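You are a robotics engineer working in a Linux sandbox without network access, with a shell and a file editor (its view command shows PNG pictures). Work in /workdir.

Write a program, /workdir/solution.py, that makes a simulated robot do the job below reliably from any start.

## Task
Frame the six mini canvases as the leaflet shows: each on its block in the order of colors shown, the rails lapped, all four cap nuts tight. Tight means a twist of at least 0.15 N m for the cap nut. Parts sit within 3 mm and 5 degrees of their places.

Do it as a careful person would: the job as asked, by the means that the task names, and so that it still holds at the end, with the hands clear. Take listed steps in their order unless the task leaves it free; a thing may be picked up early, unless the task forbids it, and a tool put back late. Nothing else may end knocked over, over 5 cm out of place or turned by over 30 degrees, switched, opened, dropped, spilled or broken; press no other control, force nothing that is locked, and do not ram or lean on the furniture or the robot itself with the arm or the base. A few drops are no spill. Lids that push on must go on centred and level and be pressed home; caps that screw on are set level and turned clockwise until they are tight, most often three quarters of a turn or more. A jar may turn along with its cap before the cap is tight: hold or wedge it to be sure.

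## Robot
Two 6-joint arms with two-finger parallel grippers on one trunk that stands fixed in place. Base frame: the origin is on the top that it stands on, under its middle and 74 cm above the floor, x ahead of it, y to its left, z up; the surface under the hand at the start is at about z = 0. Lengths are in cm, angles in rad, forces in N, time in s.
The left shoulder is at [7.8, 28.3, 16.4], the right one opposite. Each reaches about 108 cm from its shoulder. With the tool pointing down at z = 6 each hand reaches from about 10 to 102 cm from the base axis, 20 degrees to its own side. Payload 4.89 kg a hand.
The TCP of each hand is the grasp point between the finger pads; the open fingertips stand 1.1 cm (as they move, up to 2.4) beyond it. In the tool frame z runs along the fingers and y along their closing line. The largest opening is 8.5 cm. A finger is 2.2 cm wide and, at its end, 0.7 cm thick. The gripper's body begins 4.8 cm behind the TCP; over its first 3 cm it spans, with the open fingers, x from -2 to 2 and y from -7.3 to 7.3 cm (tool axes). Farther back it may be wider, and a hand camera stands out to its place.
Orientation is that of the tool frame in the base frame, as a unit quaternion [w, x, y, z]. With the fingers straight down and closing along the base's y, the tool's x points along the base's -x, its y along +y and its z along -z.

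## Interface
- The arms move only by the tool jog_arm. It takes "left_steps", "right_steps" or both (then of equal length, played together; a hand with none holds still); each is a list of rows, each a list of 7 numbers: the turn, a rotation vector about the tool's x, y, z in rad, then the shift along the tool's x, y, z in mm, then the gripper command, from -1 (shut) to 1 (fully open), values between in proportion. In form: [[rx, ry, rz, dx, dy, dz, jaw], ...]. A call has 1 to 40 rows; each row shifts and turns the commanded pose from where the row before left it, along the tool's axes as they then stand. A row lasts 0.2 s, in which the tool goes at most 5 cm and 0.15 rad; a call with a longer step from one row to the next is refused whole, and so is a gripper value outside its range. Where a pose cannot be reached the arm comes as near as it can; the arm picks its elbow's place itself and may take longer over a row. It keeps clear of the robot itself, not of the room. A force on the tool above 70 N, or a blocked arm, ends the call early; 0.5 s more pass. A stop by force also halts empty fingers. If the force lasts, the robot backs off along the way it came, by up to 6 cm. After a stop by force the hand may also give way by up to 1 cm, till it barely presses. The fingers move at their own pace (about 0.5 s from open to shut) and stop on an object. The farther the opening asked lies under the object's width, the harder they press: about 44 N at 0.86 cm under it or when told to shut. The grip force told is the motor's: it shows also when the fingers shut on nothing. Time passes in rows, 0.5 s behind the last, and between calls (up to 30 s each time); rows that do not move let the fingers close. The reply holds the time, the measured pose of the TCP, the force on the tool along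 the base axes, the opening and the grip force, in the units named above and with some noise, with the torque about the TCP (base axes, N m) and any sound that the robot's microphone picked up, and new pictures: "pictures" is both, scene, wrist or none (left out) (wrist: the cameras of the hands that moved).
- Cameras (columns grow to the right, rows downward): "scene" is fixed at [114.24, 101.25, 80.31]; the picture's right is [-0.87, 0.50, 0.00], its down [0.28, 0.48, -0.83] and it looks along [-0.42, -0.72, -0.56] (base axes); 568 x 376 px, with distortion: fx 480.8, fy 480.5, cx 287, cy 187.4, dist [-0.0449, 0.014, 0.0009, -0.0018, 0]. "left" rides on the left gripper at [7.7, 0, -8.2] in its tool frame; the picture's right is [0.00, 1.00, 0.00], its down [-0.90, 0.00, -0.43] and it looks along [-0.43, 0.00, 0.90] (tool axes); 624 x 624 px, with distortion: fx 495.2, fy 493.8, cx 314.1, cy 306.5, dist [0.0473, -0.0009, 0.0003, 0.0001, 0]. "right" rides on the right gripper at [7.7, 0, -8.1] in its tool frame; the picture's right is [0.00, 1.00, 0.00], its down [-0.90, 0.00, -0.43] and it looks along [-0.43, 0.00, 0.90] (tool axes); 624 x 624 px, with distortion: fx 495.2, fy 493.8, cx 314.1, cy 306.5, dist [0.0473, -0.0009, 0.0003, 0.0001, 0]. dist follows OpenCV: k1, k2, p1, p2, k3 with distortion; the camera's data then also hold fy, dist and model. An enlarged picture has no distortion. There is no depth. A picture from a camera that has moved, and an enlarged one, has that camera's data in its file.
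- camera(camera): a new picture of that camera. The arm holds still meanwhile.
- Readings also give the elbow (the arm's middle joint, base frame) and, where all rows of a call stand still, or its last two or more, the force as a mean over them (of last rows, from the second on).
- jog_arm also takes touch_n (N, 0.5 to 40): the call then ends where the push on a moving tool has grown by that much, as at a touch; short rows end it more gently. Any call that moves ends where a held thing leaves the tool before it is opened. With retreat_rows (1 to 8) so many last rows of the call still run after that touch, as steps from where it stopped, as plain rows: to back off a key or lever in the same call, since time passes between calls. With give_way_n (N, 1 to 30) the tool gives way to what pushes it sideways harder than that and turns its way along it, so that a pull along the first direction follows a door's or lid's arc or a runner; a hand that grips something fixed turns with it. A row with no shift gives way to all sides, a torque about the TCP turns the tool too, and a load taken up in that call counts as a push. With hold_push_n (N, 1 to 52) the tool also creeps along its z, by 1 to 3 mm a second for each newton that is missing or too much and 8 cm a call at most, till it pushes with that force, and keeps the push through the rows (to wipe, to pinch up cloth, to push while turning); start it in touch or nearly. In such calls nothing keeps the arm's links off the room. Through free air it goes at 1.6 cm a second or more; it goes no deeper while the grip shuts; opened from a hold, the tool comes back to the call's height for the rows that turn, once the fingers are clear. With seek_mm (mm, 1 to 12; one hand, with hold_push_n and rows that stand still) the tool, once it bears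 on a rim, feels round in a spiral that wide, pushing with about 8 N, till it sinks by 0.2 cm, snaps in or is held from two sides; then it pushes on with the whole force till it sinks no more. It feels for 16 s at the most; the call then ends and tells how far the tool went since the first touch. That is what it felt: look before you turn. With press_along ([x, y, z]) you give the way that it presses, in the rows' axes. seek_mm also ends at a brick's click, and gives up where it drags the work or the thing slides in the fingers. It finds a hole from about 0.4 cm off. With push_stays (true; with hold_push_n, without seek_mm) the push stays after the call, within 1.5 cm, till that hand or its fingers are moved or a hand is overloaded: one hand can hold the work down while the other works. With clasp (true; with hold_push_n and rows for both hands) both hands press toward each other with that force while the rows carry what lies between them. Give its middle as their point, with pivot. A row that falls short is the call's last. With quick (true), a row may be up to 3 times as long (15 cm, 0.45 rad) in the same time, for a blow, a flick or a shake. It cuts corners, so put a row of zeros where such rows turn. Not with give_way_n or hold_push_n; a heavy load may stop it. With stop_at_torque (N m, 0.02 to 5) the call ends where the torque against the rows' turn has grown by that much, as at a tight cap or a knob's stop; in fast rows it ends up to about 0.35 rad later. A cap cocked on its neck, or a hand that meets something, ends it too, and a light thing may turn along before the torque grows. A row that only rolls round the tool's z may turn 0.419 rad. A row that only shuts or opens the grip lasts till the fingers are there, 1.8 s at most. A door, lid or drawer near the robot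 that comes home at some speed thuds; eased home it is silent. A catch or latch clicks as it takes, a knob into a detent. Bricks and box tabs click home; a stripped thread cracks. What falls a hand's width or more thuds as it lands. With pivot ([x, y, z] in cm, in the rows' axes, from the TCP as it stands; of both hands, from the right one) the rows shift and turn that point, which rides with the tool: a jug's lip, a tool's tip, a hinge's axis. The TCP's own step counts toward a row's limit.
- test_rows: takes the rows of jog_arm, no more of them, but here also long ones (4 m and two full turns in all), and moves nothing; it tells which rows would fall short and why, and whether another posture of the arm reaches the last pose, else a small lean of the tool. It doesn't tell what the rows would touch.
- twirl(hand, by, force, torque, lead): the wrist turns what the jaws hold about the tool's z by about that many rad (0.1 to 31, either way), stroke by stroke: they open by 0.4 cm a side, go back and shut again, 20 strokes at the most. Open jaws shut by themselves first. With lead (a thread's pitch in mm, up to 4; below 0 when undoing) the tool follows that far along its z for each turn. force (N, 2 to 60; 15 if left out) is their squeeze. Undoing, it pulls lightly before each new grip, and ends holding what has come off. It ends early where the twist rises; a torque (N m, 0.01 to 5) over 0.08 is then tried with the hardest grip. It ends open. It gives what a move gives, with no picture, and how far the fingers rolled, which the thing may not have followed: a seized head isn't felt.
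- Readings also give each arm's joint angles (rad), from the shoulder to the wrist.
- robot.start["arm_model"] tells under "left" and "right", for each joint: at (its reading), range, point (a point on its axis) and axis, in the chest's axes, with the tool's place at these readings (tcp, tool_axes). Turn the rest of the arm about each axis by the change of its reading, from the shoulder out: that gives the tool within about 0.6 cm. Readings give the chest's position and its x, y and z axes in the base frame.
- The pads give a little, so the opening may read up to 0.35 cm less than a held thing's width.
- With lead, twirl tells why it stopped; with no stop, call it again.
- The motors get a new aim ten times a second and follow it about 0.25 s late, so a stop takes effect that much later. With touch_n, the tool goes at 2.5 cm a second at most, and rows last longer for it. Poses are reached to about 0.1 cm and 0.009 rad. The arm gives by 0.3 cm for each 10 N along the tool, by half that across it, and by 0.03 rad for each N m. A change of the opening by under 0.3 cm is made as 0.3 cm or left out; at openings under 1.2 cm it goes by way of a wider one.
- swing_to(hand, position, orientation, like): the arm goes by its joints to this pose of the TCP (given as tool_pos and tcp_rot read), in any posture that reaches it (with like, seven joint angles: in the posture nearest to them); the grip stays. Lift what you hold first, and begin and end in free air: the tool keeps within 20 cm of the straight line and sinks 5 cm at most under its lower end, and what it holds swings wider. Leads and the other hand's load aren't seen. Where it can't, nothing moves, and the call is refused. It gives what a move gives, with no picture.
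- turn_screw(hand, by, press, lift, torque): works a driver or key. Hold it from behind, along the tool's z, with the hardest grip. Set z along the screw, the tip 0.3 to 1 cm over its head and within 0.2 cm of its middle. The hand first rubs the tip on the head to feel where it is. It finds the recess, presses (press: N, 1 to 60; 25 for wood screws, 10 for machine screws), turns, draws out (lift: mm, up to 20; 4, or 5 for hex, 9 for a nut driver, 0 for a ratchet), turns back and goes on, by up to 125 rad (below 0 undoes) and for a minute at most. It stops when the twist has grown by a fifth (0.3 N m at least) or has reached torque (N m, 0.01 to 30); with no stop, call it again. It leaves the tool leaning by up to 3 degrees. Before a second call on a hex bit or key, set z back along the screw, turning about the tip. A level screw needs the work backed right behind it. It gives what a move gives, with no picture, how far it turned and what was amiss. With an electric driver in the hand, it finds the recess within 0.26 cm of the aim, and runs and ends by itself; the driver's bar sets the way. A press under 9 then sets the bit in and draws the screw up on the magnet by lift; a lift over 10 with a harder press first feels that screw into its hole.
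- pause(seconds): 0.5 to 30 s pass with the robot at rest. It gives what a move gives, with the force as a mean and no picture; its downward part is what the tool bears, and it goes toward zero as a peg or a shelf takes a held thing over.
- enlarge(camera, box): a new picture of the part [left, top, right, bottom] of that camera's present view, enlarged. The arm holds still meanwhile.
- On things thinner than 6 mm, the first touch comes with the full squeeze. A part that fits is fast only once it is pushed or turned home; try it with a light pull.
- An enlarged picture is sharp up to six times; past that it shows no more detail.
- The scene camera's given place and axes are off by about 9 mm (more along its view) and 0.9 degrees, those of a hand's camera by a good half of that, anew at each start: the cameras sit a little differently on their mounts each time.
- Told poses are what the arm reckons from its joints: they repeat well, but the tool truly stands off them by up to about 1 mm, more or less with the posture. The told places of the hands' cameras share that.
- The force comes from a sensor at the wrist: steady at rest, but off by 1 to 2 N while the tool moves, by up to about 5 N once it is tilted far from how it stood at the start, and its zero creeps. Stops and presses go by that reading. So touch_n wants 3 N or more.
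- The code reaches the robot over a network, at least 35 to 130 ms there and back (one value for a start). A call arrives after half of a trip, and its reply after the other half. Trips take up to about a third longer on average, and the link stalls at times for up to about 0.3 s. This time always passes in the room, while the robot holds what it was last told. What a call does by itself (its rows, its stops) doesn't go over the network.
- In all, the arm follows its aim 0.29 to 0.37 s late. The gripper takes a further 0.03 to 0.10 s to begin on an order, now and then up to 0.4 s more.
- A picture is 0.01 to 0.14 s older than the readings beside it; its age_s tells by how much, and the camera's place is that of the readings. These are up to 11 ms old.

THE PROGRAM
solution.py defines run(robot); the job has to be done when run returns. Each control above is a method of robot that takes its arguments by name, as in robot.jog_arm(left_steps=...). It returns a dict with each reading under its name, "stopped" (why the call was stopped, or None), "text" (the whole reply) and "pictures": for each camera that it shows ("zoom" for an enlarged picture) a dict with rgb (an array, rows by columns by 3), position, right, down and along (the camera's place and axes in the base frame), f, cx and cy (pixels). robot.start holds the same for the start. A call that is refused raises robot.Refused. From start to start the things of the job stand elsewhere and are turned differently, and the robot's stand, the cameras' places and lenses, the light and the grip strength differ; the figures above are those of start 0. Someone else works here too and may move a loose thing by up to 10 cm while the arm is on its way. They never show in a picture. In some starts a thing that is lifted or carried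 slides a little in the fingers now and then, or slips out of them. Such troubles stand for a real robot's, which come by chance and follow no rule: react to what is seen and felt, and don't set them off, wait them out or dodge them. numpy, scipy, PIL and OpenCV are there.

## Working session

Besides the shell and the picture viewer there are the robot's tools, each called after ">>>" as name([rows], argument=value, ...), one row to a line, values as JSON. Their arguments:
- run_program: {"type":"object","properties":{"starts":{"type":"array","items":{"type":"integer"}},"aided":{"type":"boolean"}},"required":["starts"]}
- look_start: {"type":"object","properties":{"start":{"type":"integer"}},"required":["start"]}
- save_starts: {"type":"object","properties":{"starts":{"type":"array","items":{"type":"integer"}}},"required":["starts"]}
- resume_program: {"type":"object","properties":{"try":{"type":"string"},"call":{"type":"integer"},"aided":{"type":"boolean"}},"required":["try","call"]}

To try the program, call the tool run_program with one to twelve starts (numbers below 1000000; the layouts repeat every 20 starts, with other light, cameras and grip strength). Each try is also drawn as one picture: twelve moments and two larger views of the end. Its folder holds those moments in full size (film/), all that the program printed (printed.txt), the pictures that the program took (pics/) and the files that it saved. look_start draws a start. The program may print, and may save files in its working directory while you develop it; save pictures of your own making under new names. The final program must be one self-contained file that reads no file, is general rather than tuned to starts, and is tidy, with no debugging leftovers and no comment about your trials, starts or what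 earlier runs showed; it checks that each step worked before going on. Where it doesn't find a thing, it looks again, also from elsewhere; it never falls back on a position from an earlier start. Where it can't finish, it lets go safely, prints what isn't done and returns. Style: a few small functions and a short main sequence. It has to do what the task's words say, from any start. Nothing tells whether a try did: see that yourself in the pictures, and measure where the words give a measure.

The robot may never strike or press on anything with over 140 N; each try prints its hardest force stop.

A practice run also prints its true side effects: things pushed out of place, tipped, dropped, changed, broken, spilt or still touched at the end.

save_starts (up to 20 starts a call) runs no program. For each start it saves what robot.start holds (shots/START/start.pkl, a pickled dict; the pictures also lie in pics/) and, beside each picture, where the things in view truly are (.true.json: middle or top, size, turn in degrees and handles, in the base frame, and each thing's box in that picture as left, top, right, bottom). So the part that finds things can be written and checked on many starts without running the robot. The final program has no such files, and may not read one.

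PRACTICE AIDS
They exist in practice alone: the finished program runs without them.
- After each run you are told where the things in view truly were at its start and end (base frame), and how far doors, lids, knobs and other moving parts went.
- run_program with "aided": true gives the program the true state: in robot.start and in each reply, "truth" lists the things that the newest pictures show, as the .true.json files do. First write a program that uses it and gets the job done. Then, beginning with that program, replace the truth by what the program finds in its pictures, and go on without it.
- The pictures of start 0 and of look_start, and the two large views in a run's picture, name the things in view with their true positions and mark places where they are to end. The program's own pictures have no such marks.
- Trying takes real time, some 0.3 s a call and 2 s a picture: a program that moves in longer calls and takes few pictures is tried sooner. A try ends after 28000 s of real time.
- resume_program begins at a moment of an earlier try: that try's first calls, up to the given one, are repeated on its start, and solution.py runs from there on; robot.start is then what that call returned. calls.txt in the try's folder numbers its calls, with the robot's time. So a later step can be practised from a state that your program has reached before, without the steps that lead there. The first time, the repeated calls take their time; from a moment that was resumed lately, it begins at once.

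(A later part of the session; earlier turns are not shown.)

View /workdir/dev/scenes0.png

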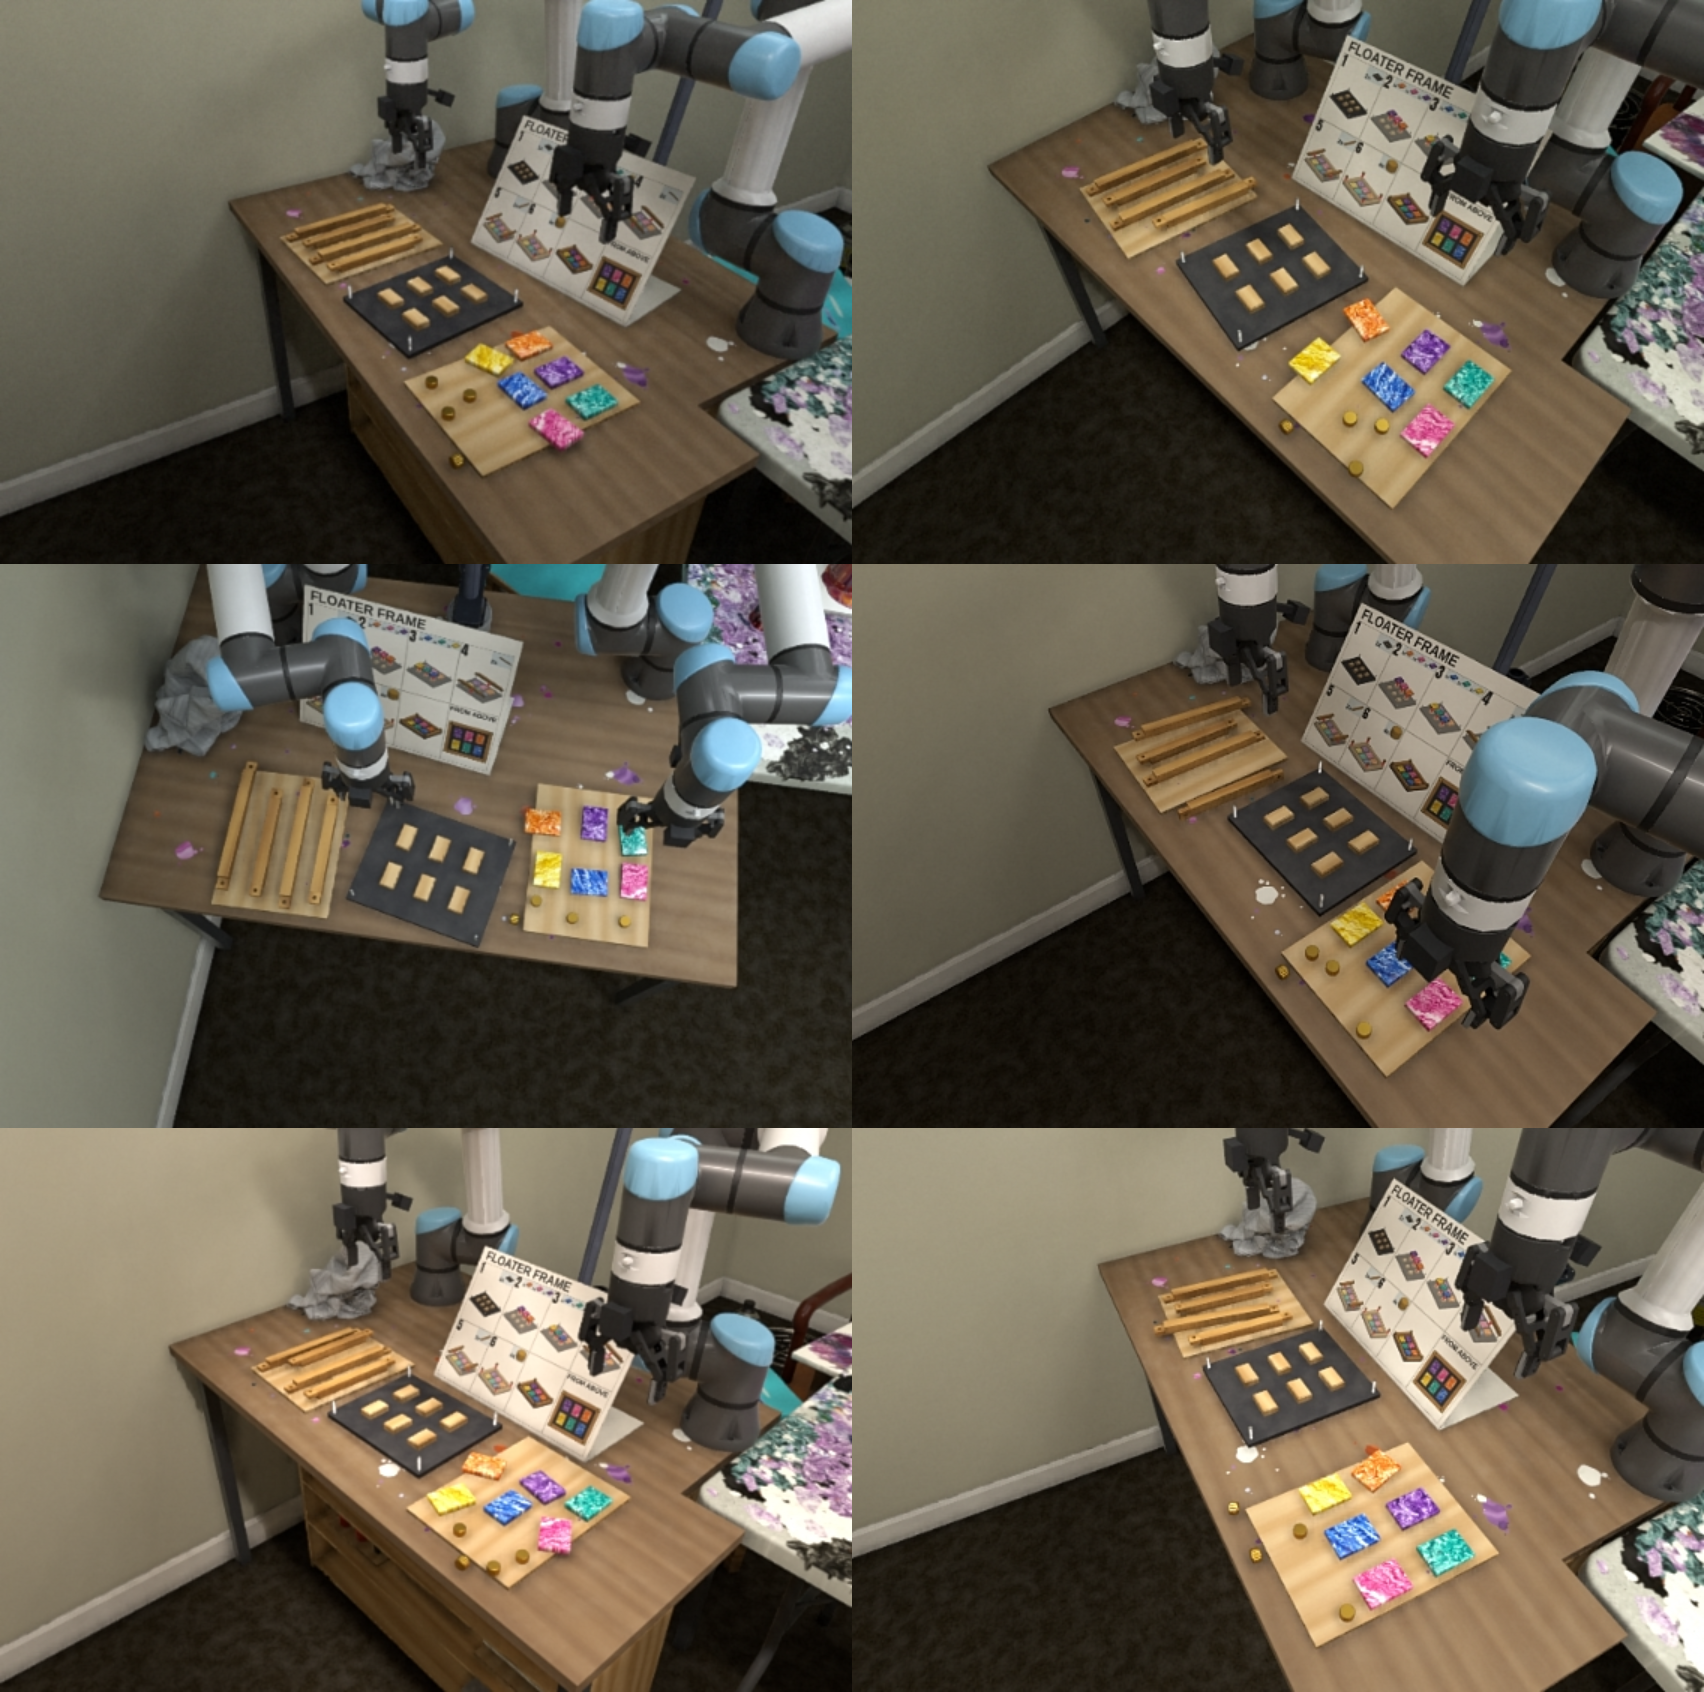

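```bash
cd /workdir; sed -n 130,400p dev/truth.txt
```

```text
   teal mini canvas [50.8, 46.3, 1.5] [5.0, 7.0, 1.2] 47.0 0 
   blue mini canvas [60.5, 36.0, 1.5] [5.0, 7.0, 1.2] 90.0 0 
   cap nut [72.9, 28.0, 1.6] [2.1, 2.0, 1.4] 69.0 0 
   cap nut [69.5, 33.1, 1.6] [2.1, 2.0, 1.4] 90.0 0 
   cap nut [71.5, 40.5, 1.6] [2.1, 2.0, 1.4] -114.0 0 
   cap nut [69.5, 44.7, 1.6] [2.1, 2.0, 1.4] 90.0 0 
   parts board [57.5, 36.0, 0.5] [24.0, 31.0, 0.9] 90.0 0 
== start 8
   frame backboard [55.7, -0.2, 2.2] [27.4, 22.6, 4.3] 89.0 0 
   long rail [52.1, -39.2, 1.9] [27.4, 2.2, 2.0] -179.0 0 
   short rail [53.0, -33.4, 1.9] [22.6, 2.2, 2.0] -179.0 0 
   long rail [56.0, -24.4, 1.9] [27.4, 2.2, 2.0] -179.0 0 
   short rail [59.9, -19.6, 1.9] [22.6, 2.2, 2.0] 2.0 0 
   purple mini canvas [44.5, 31.0, 1.5] [5.0, 7.0, 1.2] 90.0 0 
   pink mini canvas [55.5, 39.5, 1.5] [5.0, 7.0, 1.2] 90.0 0 
   orange mini canvas [44.5, 22.5, 1.5] [5.0, 7.0, 1.2] 90.0 0 
   yellow mini canvas [58.4, 20.6, 1.5] [5.0, 7.0, 1.2] 170.0 0 
   teal mini canvas [44.5, 39.5, 1.5] [5.0, 7.0, 1.2] 90.0 0 
   blue mini canvas [54.7, 31.5, 1.5] [5.0, 7.0, 1.2] 55.0 0 
   cap nut [67.2, 18.0, 1.1] [2.1, 2.0, 1.4] 137.0 31 
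   cap nut [63.4, 30.0, 1.6] [2.1, 2.0, 1.4] 145.0 0 
   cap nut [64.5, 33.9, 1.6] [2.1, 2.0, 1.4] 90.0 0 
   cap nut [64.4, 41.9, 1.6] [2.1, 2.0, 1.4] 135.0 0 
   parts board [52.5, 31.0, 0.5] [24.0, 31.0, 0.9] 90.0 0 
== start 9
   frame backboard [59.2, 1.0, 2.2] [27.4, 22.6, 4.3] 17.0 0 
   long rail [56.0, -39.7, 1.9] [27.4, 2.2, 2.0] 171.0 0 
   short rail [57.9, -34.1, 1.9] [22.6, 2.2, 2.0] 171.0 0 
   long rail [57.8, -28.2, 1.9] [27.4, 2.2, 2.0] 171.0 0 
   short rail [59.7, -22.7, 1.9] [22.6, 2.2, 2.0] 171.0 0 
   purple mini canvas [49.5, 31.0, 1.5] [5.0, 7.0, 1.2] 90.0 0 
   pink mini canvas [60.5, 39.5, 1.5] [5.0, 7.0, 1.2] 90.0 0 
   orange mini canvas [49.5, 22.5, 1.5] [5.0, 7.0, 1.2] 90.0 0 
   yellow mini canvas [64.6, 21.7, 1.5] [5.0, 7.0, 1.2] -16.0 0 
   teal mini canvas [49.5, 39.5, 1.5] [5.0, 7.0, 1.2] 90.0 0 
   blue mini canvas [60.5, 31.0, 1.5] [5.0, 7.0, 1.2] 90.0 0 
   cap nut [71.8, 19.7, 1.6] [2.1, 2.0, 1.4] 170.0 0 
   cap nut [71.5, 32.8, 1.6] [2.1, 2.0, 1.4] -52.0 0 
   cap nut [74.9, 38.3, 1.0] [2.1, 2.0, 1.4] -94.0 90 
   cap nut [69.5, 39.7, 1.6] [2.1, 2.0, 1.4] 90.0 0 
   parts board [57.4, -31.1, 0.5] [23.0, 29.0, 0.9] 81.0 0 
== start 10
   frame backboard [54.7, 1.4, 2.2] [27.4, 22.6, 4.3] 92.0 0 
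   long rail [48.3, -38.8, 1.9] [27.4, 2.2, 2.0] 7.0 0 
   short rail [54.0, -32.9, 1.9] [22.6, 2.2, 2.0] -177.0 0 
   long rail [52.7, -27.2, 1.9] [27.4, 2.2, 2.0] -177.0 0 
   short rail [46.0, -21.2, 1.9] [22.6, 2.2, 2.0] 171.0 0 
   purple mini canvas [44.5, 31.0, 1.5] [5.0, 7.0, 1.2] 90.0 0 
   pink mini canvas [55.5, 39.5, 1.5] [5.0, 7.0, 1.2] 90.0 0 
   orange mini canvas [49.4, 21.6, 1.5] [5.0, 7.0, 1.2] 92.0 0 
   yellow mini canvas [66.1, 22.6, 1.5] [5.0, 7.0, 1.2] -98.0 0 
   teal mini canvas [44.5, 39.5, 1.5] [5.0, 7.0, 1.2] 90.0 0 
   blue mini canvas [59.2, 30.8, 1.5] [5.0, 7.0, 1.2] -172.0 0 
   cap nut [67.2, 33.5, 1.6] [2.1, 2.0, 1.4] 139.0 0 
   cap nut [52.6, 31.3, 1.6] [2.1, 2.0, 1.4] 54.0 0 
   cap nut [56.7, 17.4, 1.0] [2.1, 2.0, 1.4] -175.0 90 
   cap nut [64.5, 39.7, 1.6] [2.1, 2.0, 1.4] 90.0 0 
   parts board [52.8, -30.1, 0.5] [23.0, 29.0, 0.9] 93.0 0 
== start 11
   frame backboard [56.6, 0.2, 2.2] [27.4, 22.6, 4.3] -103.0 0 
   long rail [53.9, -39.7, 1.9] [27.4, 2.2, 2.0] -176.0 0 
   short rail [54.4, -33.9, 1.9] [22.6, 2.2, 2.0] -176.0 0 
   long rail [51.4, -28.5, 1.9] [27.4, 2.2, 2.0] 175.0 0 
   short rail [53.5, -22.3, 1.9] [22.6, 2.2, 2.0] -176.0 0 
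   purple mini canvas [44.5, 31.0, 1.5] [5.0, 7.0, 1.2] 90.0 0 
   pink mini canvas [57.9, 39.1, 1.5] [5.0, 7.0, 1.2] -106.0 0 
   orange mini canvas [44.5, 22.5, 1.5] [5.0, 7.0, 1.2] 90.0 0 
   yellow mini canvas [53.9, 23.1, 1.5] [5.0, 7.0, 1.2] -105.0 0 
   teal mini canvas [44.5, 39.5, 1.5] [5.0, 7.0, 1.2] 90.0 0 
   blue mini canvas [55.5, 31.0, 1.5] [5.0, 7.0, 1.2] 90.0 0 
   cap nut [50.9, 36.7, 1.6] [2.1, 2.0, 1.4] -52.0 0 
   cap nut [62.3, 32.5, 1.6] [2.1, 2.0, 1.4] 88.0 0 
   cap nut [65.8, 37.3, 1.6] [2.1, 2.0, 1.4] -41.0 0 
   cap nut [69.8, 19.7, 1.0] [2.1, 2.0, 1.4] -90.0 90 
   parts board [52.5, 31.0, 0.5] [24.0, 31.0, 0.9] 90.0 0 
== start 12
   frame backboard [51.1, 1.0, 2.2] [27.4, 22.6, 4.3] 78.0 0 
   long rail [53.0, -38.3, 1.9] [27.4, 2.2, 2.0] -179.0 0 
   short rail [59.5, -31.4, 1.9] [22.6, 2.2, 2.0] -172.0 0 
   long rail [52.8, -26.7, 1.9] [27.4, 2.2, 2.0] -179.0 0 
   short rail [53.6, -20.9, 1.9] [22.6, 2.2, 2.0] -179.0 0 
   purple mini canvas [44.5, 31.0, 1.5] [5.0, 7.0, 1.2] 90.0 0 
   pink mini canvas [55.5, 39.5, 1.5] [5.0, 7.0, 1.2] 90.0 0 
   orange mini canvas [44.5, 22.5, 1.5] [5.0, 7.0, 1.2] 90.0 0 
   yellow mini canvas [55.5, 22.5, 1.5] [5.0, 7.0, 1.2] 90.0 0 
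   teal mini canvas [44.5, 39.5, 1.5] [5.0, 7.0, 1.2] 90.0 0 
   blue mini canvas [55.5, 31.0, 1.5] [5.0, 7.0, 1.2] 90.0 0 
   cap nut [61.2, 33.7, 1.6] [2.1, 2.0, 1.4] 88.0 0 
   cap nut [64.9, 32.1, 1.6] [2.1, 2.0, 1.4] 62.0 0 
   cap nut [67.3, 23.1, 1.6] [2.1, 2.0, 1.4] -159.0 0 
   cap nut [70.0, 40.1, 1.0] [2.1, 2.0, 1.4] -88.0 90 
   parts board [52.5, 31.0, 0.5] [24.0, 31.0, 0.9] 90.0 0 
== start 13
   frame backboard [55.2, 5.2, 2.2] [27.4, 22.6, 4.3] 92.0 0 
   long rail [51.8, -34.9, 1.9] [27.4, 2.2, 2.0] 1.0 0 
   short rail [59.0, -26.4, 1.9] [22.6, 2.2, 2.0] 180.0 0 
   long rail [58.0, -20.6, 1.9] [27.4, 2.2, 2.0] 180.0 0 
   short rail [59.0, -14.8, 1.9] [22.6, 2.2, 2.0] 180.0 0 
   purple mini canvas [49.6, 37.6, 1.5] [5.0, 7.0, 1.2] 85.0 0 
   pink mini canvas [60.5, 44.5, 1.5] [5.0, 7.0, 1.2] 90.0 0 
   orange mini canvas [49.8, 28.5, 1.5] [5.0, 7.0, 1.2] -174.0 0 
   yellow mini canvas [59.5, 24.9, 1.5] [5.0, 7.0, 1.2] 178.0 0 
   teal mini canvas [50.4, 46.3, 1.5] [5.0, 7.0, 1.2] 15.0 0 
   blue mini canvas [60.5, 36.0, 1.5] [5.0, 7.0, 1.2] 90.0 0 
   cap nut [66.9, 26.8, 1.6] [2.1, 2.0, 1.4] -11.0 0 
   cap nut [69.0, 46.8, 1.6] [2.1, 2.0, 1.4] -10.0 0 
   cap nut [72.8, 26.9, 1.6] [2.1, 2.0, 1.4] -1.0 0 
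   cap nut [69.7, 38.7, 1.6] [2.1, 2.0, 1.4] 171.0 0 
   leaflet [24.6, 6.3, 13.3] [42.0, 19.3, 26.5] 105.0 0 
== start 14
   frame backboard [54.7, -0.1, 2.2] [27.4, 22.6, 4.3] -173.0 0 
   long rail [55.3, -37.4, 1.9] [27.4, 2.2, 2.0] 176.0 0 
   short rail [56.8, -31.7, 1.9] [22.6, 2.2, 2.0] 176.0 0 
   long rail [56.2, -25.8, 1.9] [27.4, 2.2, 2.0] 176.0 0 
   short rail [57.6, -20.1, 1.9] [22.6, 2.2, 2.0] 176.0 0 
   purple mini canvas [44.5, 31.0, 1.5] [5.0, 7.0, 1.2] 90.0 0 
   pink mini canvas [55.5, 39.5, 1.5] [5.0, 7.0, 1.2] 90.0 0 
   orange mini canvas [44.5, 22.5, 1.5] [5.0, 7.0, 1.2] 90.0 0 
   yellow mini canvas [55.6, 25.3, 1.5] [5.0, 7.0, 1.2] 88.0 0 
   teal mini canvas [44.5, 39.5, 1.5] [5.0, 7.0, 1.2] 90.0 0 
   blue mini canvas [64.7, 34.8, 1.5] [5.0, 7.0, 1.2] 70.0 0 
   cap nut [63.7, 24.2, 1.6] [2.1, 2.0, 1.4] -33.0 0 
   cap nut [66.6, 19.6, 1.6] [2.1, 2.0, 1.4] 149.0 0 
   cap nut [61.9, 19.2, 1.6] [2.1, 2.0, 1.4] 104.0 0 
   cap nut [62.0, 41.4, 1.6] [2.1, 2.0, 1.4] 105.0 0 
   parts board [52.5, 31.0, 0.5] [24.0, 31.0, 0.9] 90.0 0 
== start 15
   frame backboard [50.4, 1.2, 2.2] [27.4, 22.6, 4.3] 91.0 0 
   long rail [55.7, -39.9, 1.9] [27.4, 2.2, 2.0] 177.0 0 
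   short rail [57.0, -34.1, 1.9] [22.6, 2.2, 2.0] 177.0 0 
   long rail [49.1, -27.6, 1.9] [27.4, 2.2, 2.0] -10.0 0 
   short rail [60.2, -21.8, 1.9] [22.6, 2.2, 2.0] 178.0 0 
   purple mini canvas [44.5, 31.0, 1.5] [5.0, 7.0, 1.2] 90.0 0 
   pink mini canvas [55.1, 41.5, 1.5] [5.0, 7.0, 1.2] 56.0 0 
   orange mini canvas [50.2, 22.2, 1.5] [5.0, 7.0, 1.2] -171.0 0 
   yellow mini canvas [57.9, 22.7, 1.5] [5.0, 7.0, 1.2] 3.0 0 
   teal mini canvas [44.5, 39.5, 1.5] [5.0, 7.0, 1.2] 90.0 0 
   blue mini canvas [55.5, 31.0, 1.5] [5.0, 7.0, 1.2] 90.0 0 
   cap nut [67.1, 17.2, 1.0] [2.1, 2.0, 1.4] 178.0 90 
   cap nut [66.0, 26.3, 1.6] [2.1, 2.0, 1.4] -100.0 0 
   cap nut [62.1, 32.6, 1.6] [2.1, 2.0, 1.4] 48.0 0 
   cap nut [64.5, 39.7, 1.6] [2.1, 2.0, 1.4] 90.0 0 
   parts board [52.5, 31.0, 0.5] [24.0, 31.0, 0.9] 90.0 0 
== start 16
   frame backboard [49.0, -0.4, 2.2] [27.4, 22.6, 4.3] -83.0 0 
   long rail [50.5, -39.6, 1.9] [27.4, 2.2, 2.0] 171.0 0 
   short rail [52.4, -34.0, 1.9] [22.6, 2.2, 2.0] 171.0 0 
   long rail [52.3, -28.1, 1.9] [27.4, 2.2, 2.0] 171.0 0 
   short rail [54.2, -22.5, 1.9] [22.6, 2.2, 2.0] 171.0 0 
   purple mini canvas [44.5, 31.0, 1.5] [5.0, 7.0, 1.2] 90.0 0 
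   pink mini canvas [64.9, 37.1, 1.5] [5.0, 7.0, 1.2] 47.0 0 
   orange mini canvas [44.5, 22.5, 1.5] [5.0, 7.0, 1.2] 90.0 0 
   yellow mini canvas [54.5, 18.5, 1.4] [5.0, 7.0, 1.2] -90.0 18 
   teal mini canvas [47.2, 40.6, 1.5] [5.0, 7.0, 1.2] -99.0 0 
   blue mini canvas [55.5, 31.0, 1.5] [5.0, 7.0, 1.2] 90.0 0 
   cap nut [61.0, 22.9, 1.6] [2.1, 2.0, 1.4] -113.0 0 
   cap nut [60.4, 17.1, 1.0] [2.1, 2.0, 1.4] -5.0 90 
   cap nut [70.0, 30.9, 1.0] [2.1, 2.0, 1.4] -83.0 90 
   cap nut [57.1, 25.0, 1.6] [2.1, 2.0, 1.4] 163.0 0 
   parts board [52.5, 31.0, 0.5] [24.0, 31.0, 0.9] 90.0 0 
== start 17
   frame backboard [50.3, -0.7, 2.2] [27.4, 22.6, 4.3] 88.0 0 
   long rail [49.5, -38.6, 1.9] [27.4, 2.2, 2.0] 173.0 0 
   short rail [54.5, -34.0, 1.9] [22.6, 2.2, 2.0] -179.0 0 
   long rail [50.9, -27.1, 1.9] [27.4, 2.2, 2.0] 173.0 0 
   short rail [47.3, -20.2, 1.9] [22.6, 2.2, 2.0] -7.0 0 
   purple mini canvas [44.5, 31.0, 1.5] [5.0, 7.0, 1.2] 90.0 0 
   pink mini canvas [53.6, 39.4, 1.5] [5.0, 7.0, 1.2] -98.0 0 
   orange mini canvas [45.9, 19.8, 1.5] [5.0, 7.0, 1.2] -172.0 0 
   yellow mini canvas [56.7, 20.2, 1.5] [5.0, 7.0, 1.2] -48.0 0 
   teal mini canvas [44.5, 39.5, 1.5] [5.0, 7.0, 1.2] 90.0 0 
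   blue mini canvas [57.4, 30.4, 1.5] [5.0, 7.0, 1.2] -172.0 0 
   cap nut [69.8, 32.8, 1.0] [2.1, 2.0, 1.4] -94.0 90 
   cap nut [64.5, 28.1, 1.6] [2.1, 2.0, 1.4] 90.0 0 
   cap nut [66.6, 18.1, 1.2] [2.1, 2.0, 1.4] -53.0 33 
   cap nut [66.0, 38.7, 1.6] [2.1, 2.0, 1.4] -75.0 0 
   parts board [52.5, 31.0, 0.5] [24.0, 31.0, 0.9] 90.0 0 
== start 18
   frame backboard [54.7, 4.1, 2.2] [27.4, 22.6, 4.3] 93.0 0 
   long rail [57.0, -33.5, 1.9] [27.4, 2.2, 2.0] 170.0 0 
   short rail [52.8, -27.4, 1.9] [22.6, 2.2, 2.0] 176.0 0 
   long rail [52.2, -21.5, 1.9] [27.4, 2.2, 2.0] 176.0 0 
   short rail [53.6, -15.8, 1.9] [22.6, 2.2, 2.0] 176.0 0 
   purple mini canvas [44.5, 36.0, 1.5] [5.0, 7.0, 1.2] 90.0 0 
   pink mini canvas [55.5, 44.5, 1.5] [5.0, 7.0, 1.2] 90.0 0 
   orange mini canvas [46.2, 25.3, 1.5] [5.0, 7.0, 1.2] 163.0 0 
   yellow mini canvas [55.5, 27.5, 1.5] [5.0, 7.0, 1.2] 90.0 0 
   teal mini canvas [45.4, 46.4, 1.5] [5.0, 7.0, 1.2] 122.0 0 
   blue mini canvas [55.5, 36.0, 1.5] [5.0, 7.0, 1.2] 90.0 0 
   cap nut [63.4, 26.1, 1.6] [2.1, 2.0, 1.4] 147.0 0 
   cap nut [67.7, 30.8, 1.6] [2.1, 2.0, 1.4] 85.0 0 
   cap nut [66.7, 35.7, 1.6] [2.1, 2.0, 1.4] 16.0 0 
   cap nut [67.4, 43.4, 1.6] [2.1, 2.0, 1.4] -59.0 0 
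   parts board [52.5, 36.0, 0.5] [24.0, 31.0, 0.9] 90.0 0 
== start 19
   frame backboard [46.8, 2.7, 2.2] [27.4, 22.6, 4.3] 93.0 0 
   long rail [56.0, -39.2, 1.9] [27.4, 2.2, 2.0] -167.0 0 
   short rail [55.7, -33.3, 1.9] [22.6, 2.2, 2.0] -167.0 0 
   long rail [55.0, -27.2, 1.9] [27.4, 2.2, 2.0] -175.0 0 
   short rail [54.3, -20.8, 1.9] [22.6, 2.2, 2.0] 8.0 0 
   purple mini canvas [44.5, 31.0, 1.5] [5.0, 7.0, 1.2] 90.0 0 
   pink mini canvas [59.5, 41.7, 1.5] [5.0, 7.0, 1.2] 22.0 0 
   orange mini canvas [44.5, 22.5, 1.5] [5.0, 7.0, 1.2] 90.0 0 
   yellow mini canvas [55.5, 22.5, 1.5] [5.0, 7.0, 1.2] 90.0 0 
   teal mini canvas [44.5, 39.5, 1.5] [5.0, 7.0, 1.2] 90.0 0 
   blue mini canvas [55.5, 31.0, 1.5] [5.0, 7.0, 1.2] 90.0 0 
   cap nut [66.9, 20.7, 1.6] [2.1, 2.0, 1.4] 41.0 0 
   cap nut [61.9, 26.6, 1.6] [2.1, 2.0, 1.4] 69.0 0 
   cap nut [62.6, 33.5, 1.6] [2.1, 2.0, 1.4] -98.0 0 
   cap nut [69.9, 38.9, 1.0] [2.1, 2.0, 1.4] -94.0 90 
   parts board [52.5, 31.0, 0.5] [24.0, 31.0, 0.9] 90.0 0 
```

View /workdir/dev/scenes1.png

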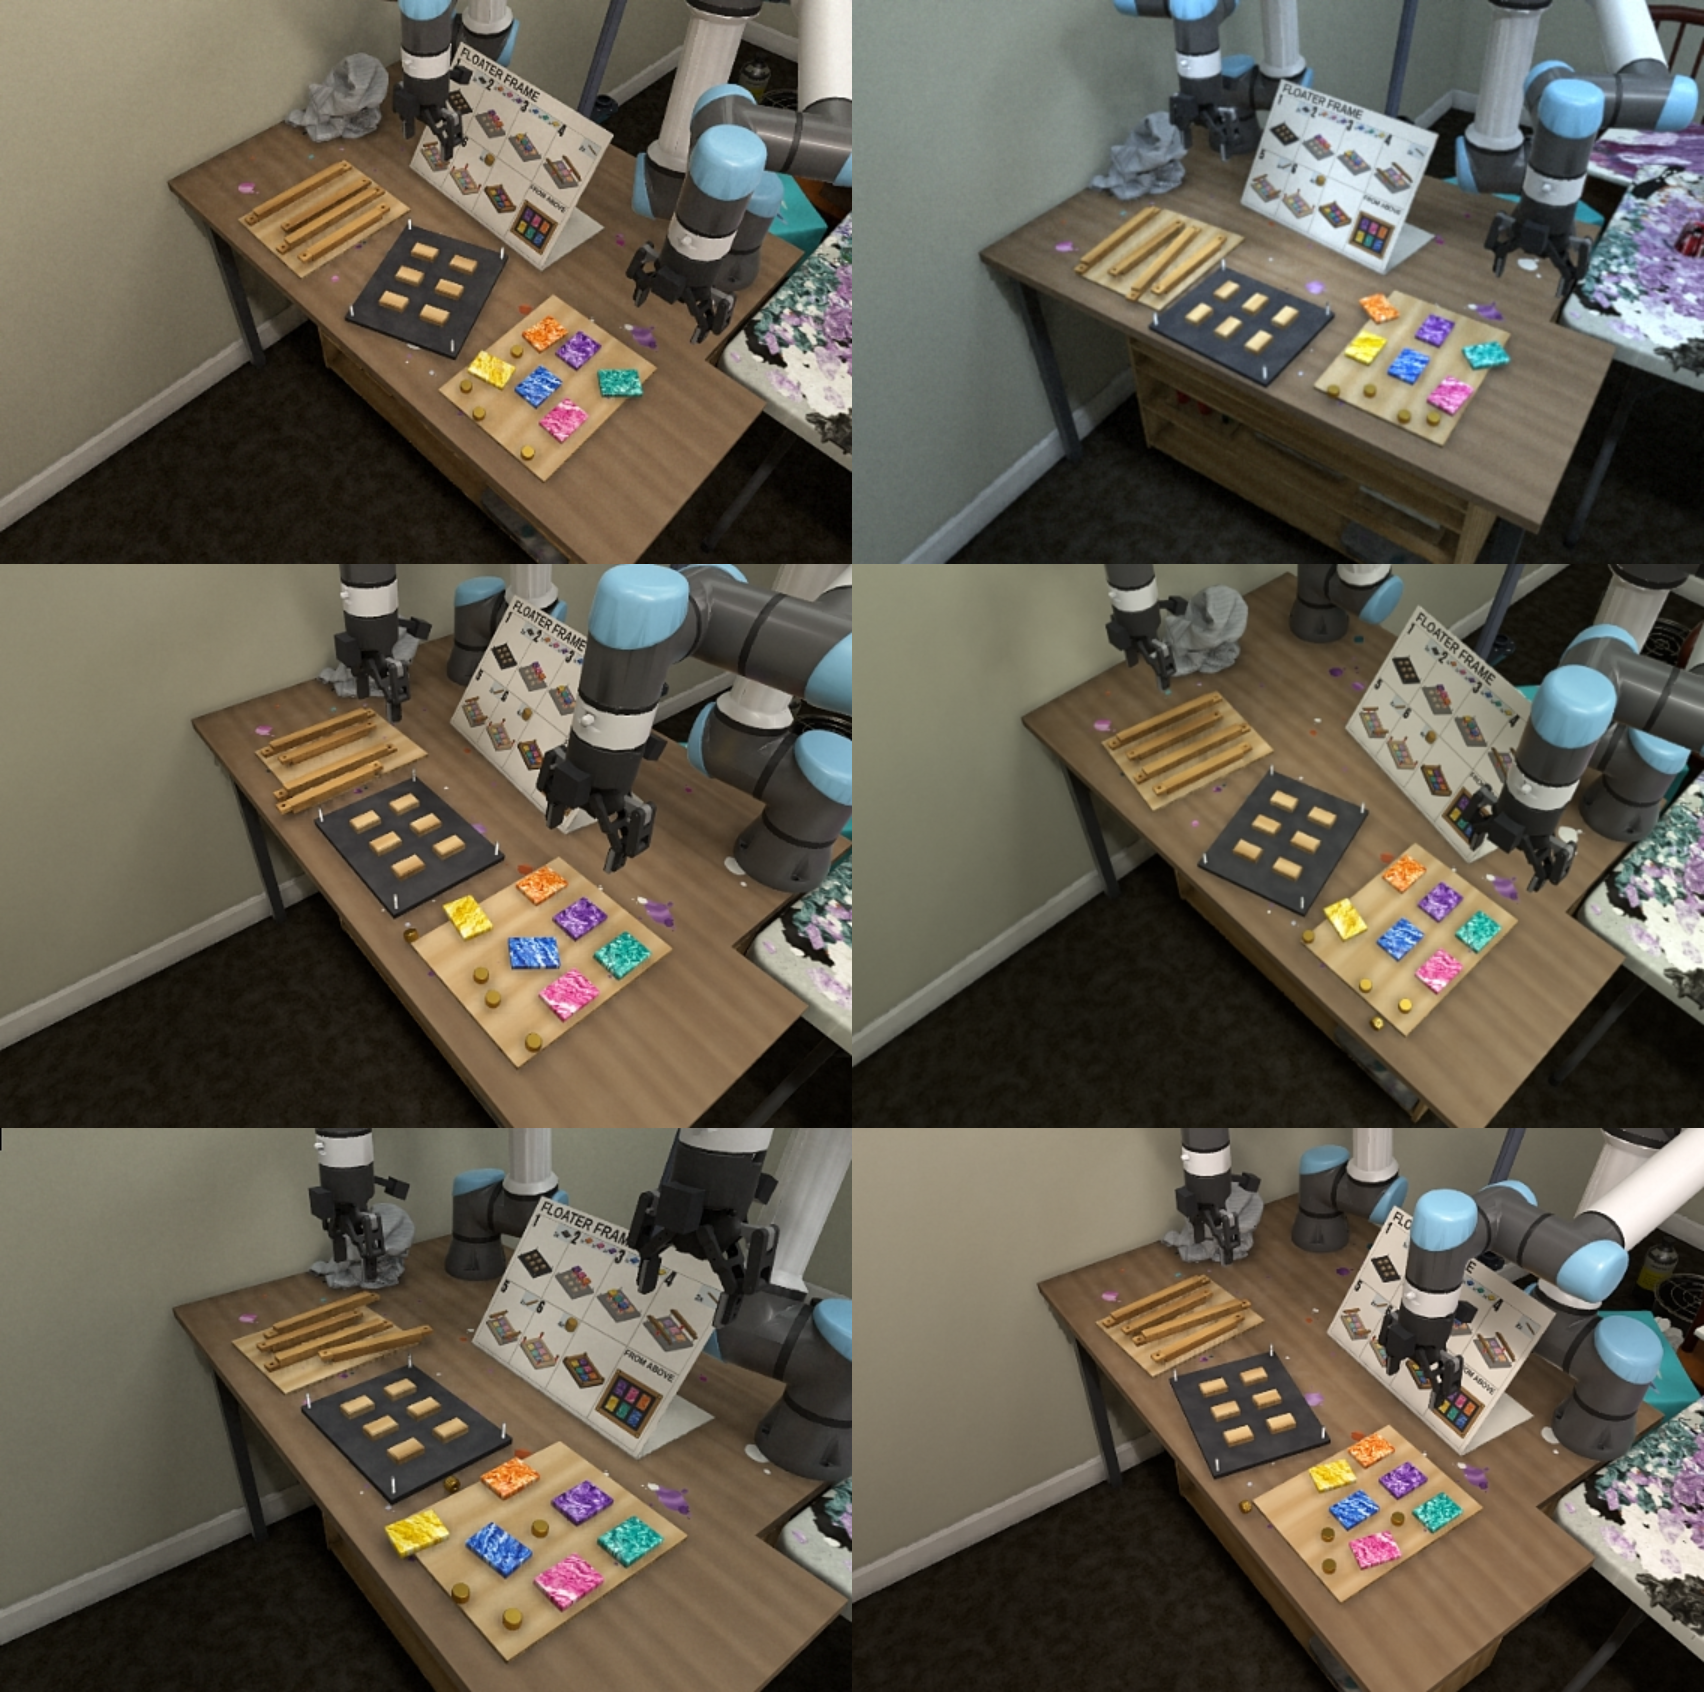

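View /workdir/dev/scenes2.png

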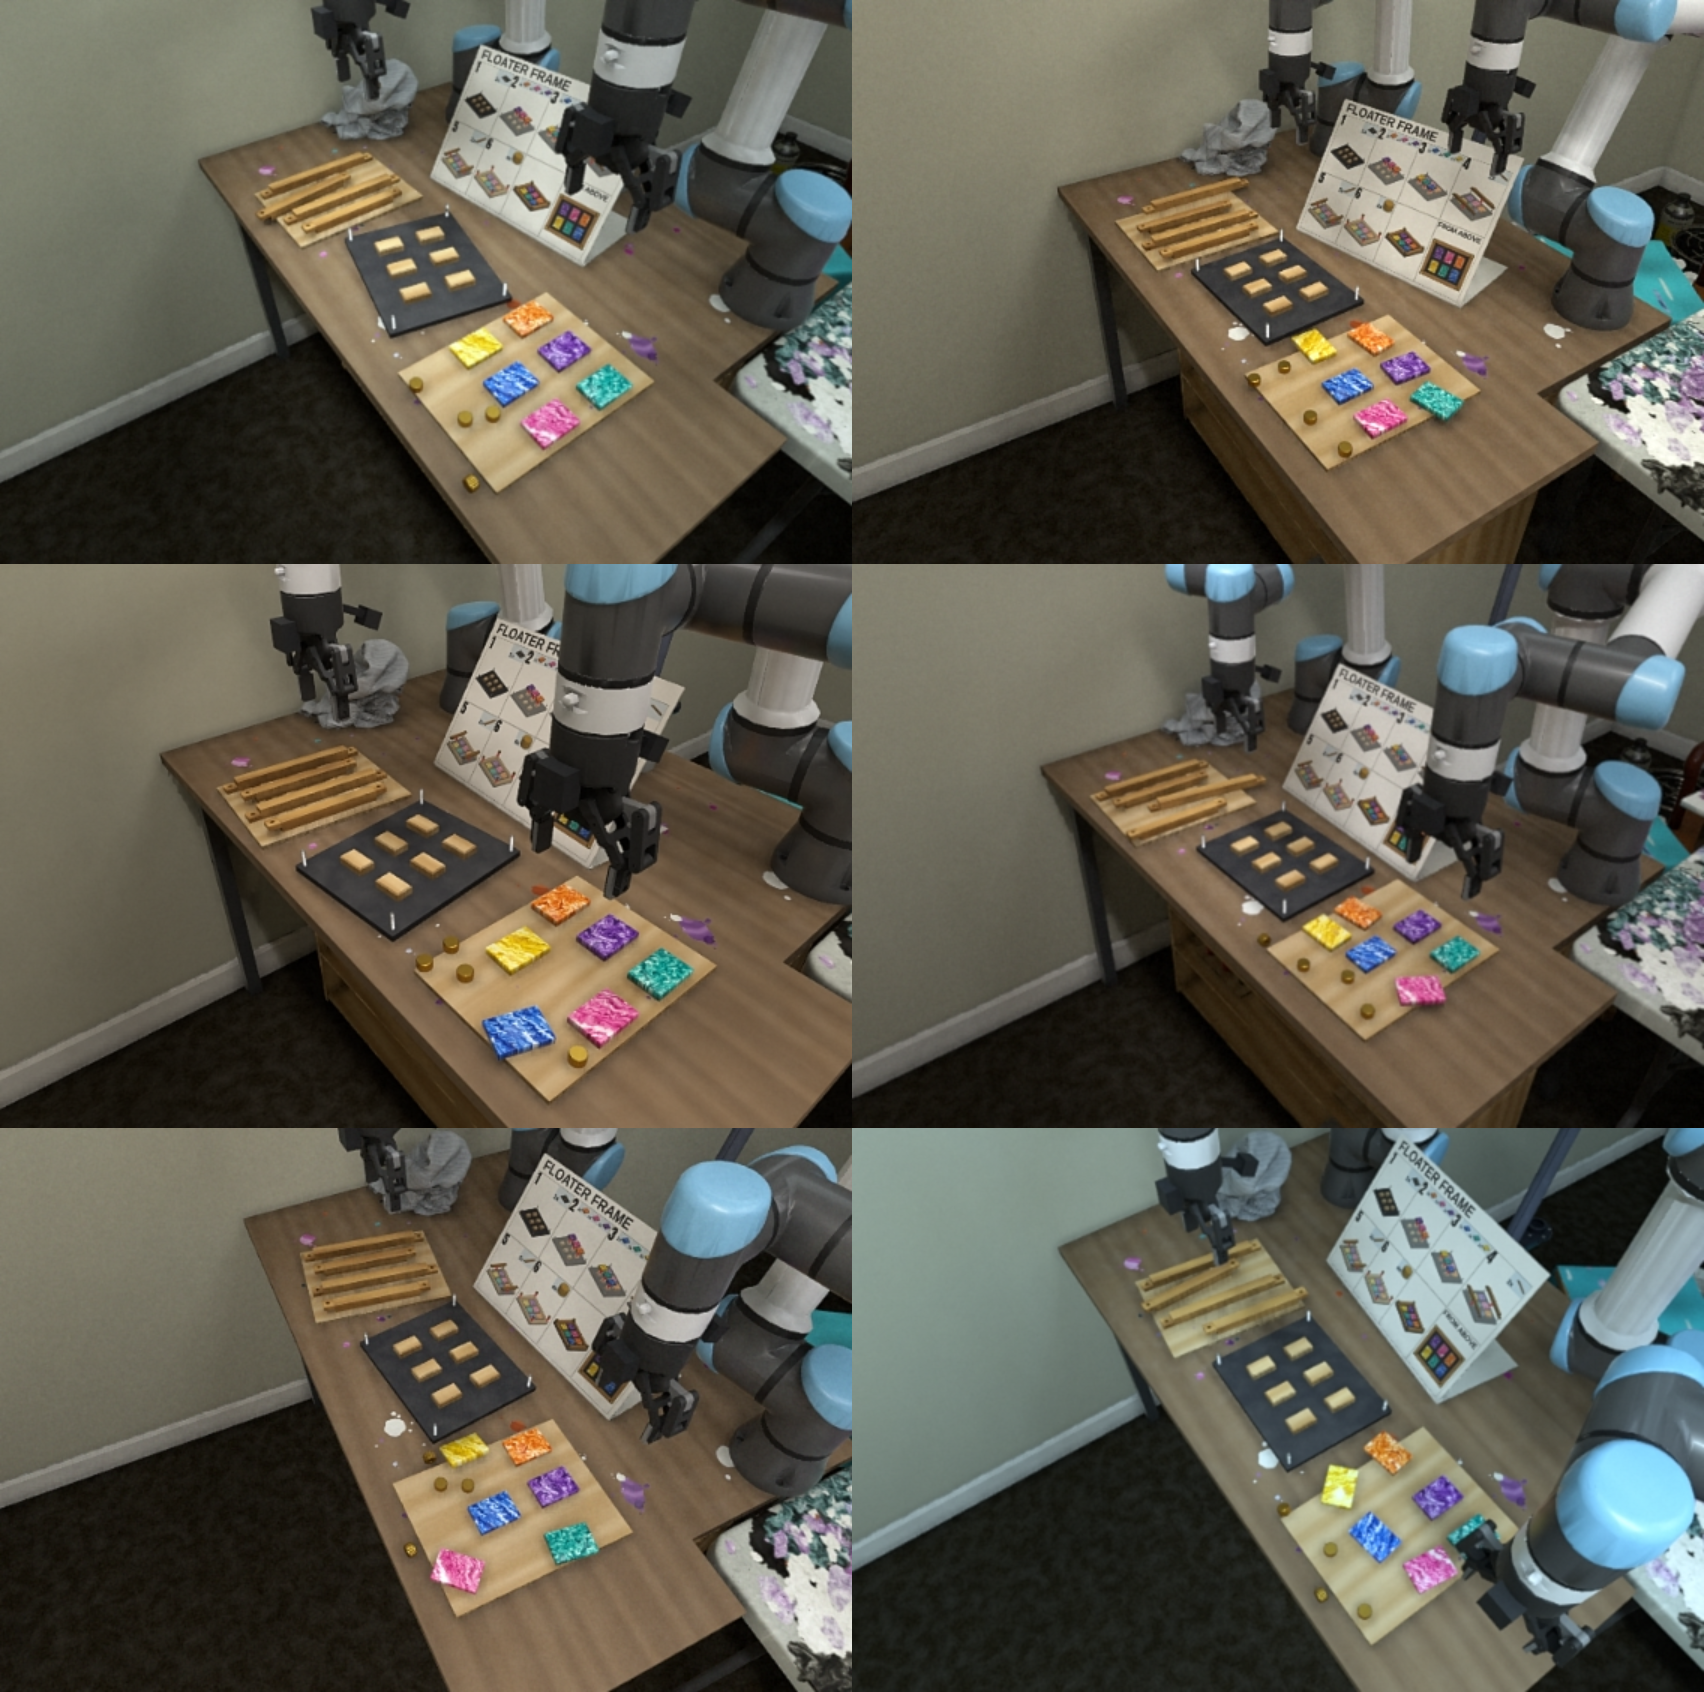

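```bash
cd /workdir; cat > solution.py <<'EOF'
import numpy as np, cv2
def run(robot):
    def save(n, r, c):
        cv2.imwrite(n + '.png', r['pictures'][c]['rgb'][..., ::-1])
    for i, box in enumerate([[255, 50, 400, 200], [260, 52, 335, 115], [320, 60, 400, 140], [255, 100, 335, 170], [310, 125, 385, 195]]):
        r = robot.enlarge(camera='scene', box=box)
        print({k: (v if k != 'rgb' else v.shape) for k, v in r['pictures']['zoom'].items()})
        print(r['text'])
EOF
```

```text
(no output)
```

>>> run_program(starts=[7])

```text
start 7: the program ran to its end; ended at 1 s after 5 calls; force stops 0; side effects: none; picture: runs/002_start7/film.png
truly, at the start (base frame, cm): frame backboard middle [65.9, 3.9, 2.2], turned -91.0 degrees; long rail middle [58.7, -34.7, 1.9], turned -175.0 degrees; short rail middle [58.7, -26.2, 1.9], turned -179.0 degrees; long rail middle [59.8, -20.4, 1.9], turned 10.0 degrees; short rail middle [58.5, -14.6, 1.9], turned -179.0 degrees; purple mini canvas middle [49.5, 36.0, 1.5], turned 90.0 degrees; pink mini canvas middle [63.1, 44.9, 1.5], turned -97.0 degrees; orange mini canvas middle [49.5, 24.4, 1.5], turned 147.0 degrees; yellow mini canvas middle [60.5, 27.5, 1.5], turned 90.0 degrees; teal mini canvas middle [50.8, 46.3, 1.5], turned 47.0 degrees; blue mini canvas middle [60.5, 36.0, 1.5], turned 90.0 degrees; cap nut middle [72.9, 28.0, 1.6], turned 69.0 degrees; cap nut middle [69.5, 33.1, 1.6], turned 90.0 degrees; cap nut middle [71.5, 40.5, 1.6], turned -114.0 degrees; cap nut middle [69.5, 44.7, 1.6], turned 90.0 degrees; parts board middle [57.5, 36.0, 0.5], turned 90.0 degrees
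truly, at the end (base frame, cm): frame backboard middle [65.9, 3.9, 2.2], turned -91.0 degrees; long rail middle [58.7, -34.7, 1.9], turned -175.0 degrees; short rail middle [58.7, -26.2, 1.9], turned -179.0 degrees; long rail middle [59.8, -20.4, 1.9], turned 10.0 degrees; short rail middle [58.5, -14.6, 1.9], turned -179.0 degrees; purple mini canvas middle [49.5, 36.0, 1.5], turned 90.0 degrees; pink mini canvas middle [63.1, 44.9, 1.5], turned -97.0 degrees; orange mini canvas middle [49.5, 24.4, 1.5], turned 147.0 degrees; yellow mini canvas middle [60.5, 27.5, 1.5], turned 90.0 degrees; teal mini canvas middle [50.8, 46.3, 1.5], turned 47.0 degrees; blue mini canvas middle [60.5, 36.0, 1.5], turned 90.0 degrees; cap nut middle [72.9, 28.0, 1.6], turned 69.0 degrees; cap nut middle [69.5, 33.1, 1.6], turned 90.0 degrees; cap nut middle [71.5, 40.5, 1.6], turned -114.0 degrees; cap nut middle [69.5, 44.7, 1.6], turned 90.0 degrees; parts board middle [57.5, 36.0, 0.5], turned 90.0 degrees
{'position': array([147.75,  68.93,  90.09]), 'right': array([-0.5598,  0.8286,  0.    ]), 'down': array([ 0.4998,  0.3376, -0.7976]), 'along': array([-0.6609, -0.4465, -0.6032]), 'f': 1198.0, 'cx': 181.9, 'cy': 345.1, 'age_s': 0.094, 'rgb': (377, 568, 3)}
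2.49 times; it has an f, cx and cy of its own
{'position': array([147.75,  68.93,  90.09]), 'right': array([-0.5598,  0.8286,  0.    ]), 'down': array([ 0.4998,  0.3376, -0.7976]), 'along': array([-0.6609, -0.4465, -0.6032]), 'f': 2845.5, 'cx': 220.8, 'cy': 805.5, 'age_s': 0.117, 'rgb': (377, 568, 3)}
5.92 times; it has an f, cx and cy of its own
{'position': array([147.75,  68.93,  90.09]), 'right': array([-0.5598,  0.8286,  0.    ]), 'down': array([ 0.4998,  0.3376, -0.7976]), 'along': array([-0.6609, -0.4465, -0.6032]), 'f': 2237.6, 'cx': -57.9, 'cy': 597.5, 'age_s': 0.084, 'rgb': (377, 568, 3)}
4.65 times; it has an f, cx and cy of its own
{'position': array([147.75,  68.93,  90.09]), 'right': array([-0.5598,  0.8286,  0.    ]), 'down': array([ 0.4998,  0.3376, -0.7976]), 'along': array([-0.6609, -0.4465, -0.6032]), 'f': 2578.6, 'cx': 240.7, 'cy': 470.0, 'age_s': 0.06, 'rgb': (377, 568, 3)}
5.36 times; it has an f, cx and cy of its own
{'position': array([147.75,  68.93,  90.09]), 'right': array([-0.5598,  0.8286,  0.    ]), 'down': array([ 0.4998,  0.3376, -0.7976]), 'along': array([-0.6609, -0.4465, -0.6032]), 'f': 2575.5, 'cx': -41.3, 'cy': 335.9, 'age_s': 0.083, 'rgb': (377, 568, 3)}
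5.36 times; it has an f, cx and cy of its own
```

```bash
cd /workdir; ls -R runs/002_start7 | head -40; cat runs/002_start7/calls.txt; python3 -c "
import cv2, glob, numpy as np
fs=sorted(glob.glob('runs/002_start7/pics/*zoom*.png'))
ims=[cv2.resize(cv2.imread(f),(852,564),interpolation=cv2.INTER_CUBIC) for f in fs[1:5]]
cv2.imwrite('dev/v.png',np.vstack([np.hstack(ims[:2]),np.hstack(ims[2:])]))
"
```

```text
runs/002_start7:
calls.txt
film
film.png
pics
printed.txt
solution.py

runs/002_start7/film:
00_0s.png
01_0s.png
02_0s.png
03_0s.png
04_0s.png
05_0s.png
06_1s.png
07_1s.png
08_1s.png
09_1s.png
10_1s.png
11_1s.png

runs/002_start7/pics:
000_left.json
000_left.png
000_right.json
000_right.png
000_scene.json
000_scene.png
001_zoom.json
001_zoom.png
002_zoom.json
002_zoom.png
003_zoom.json
003_zoom.png
004_zoom.json
004_zoom.png
005_zoom.json
005_zoom.png
1 0.1 s enlarge
2 0.2 s enlarge
3 0.3 s enlarge
4 0.4 s enlarge
5 0.5 s enlarge
```

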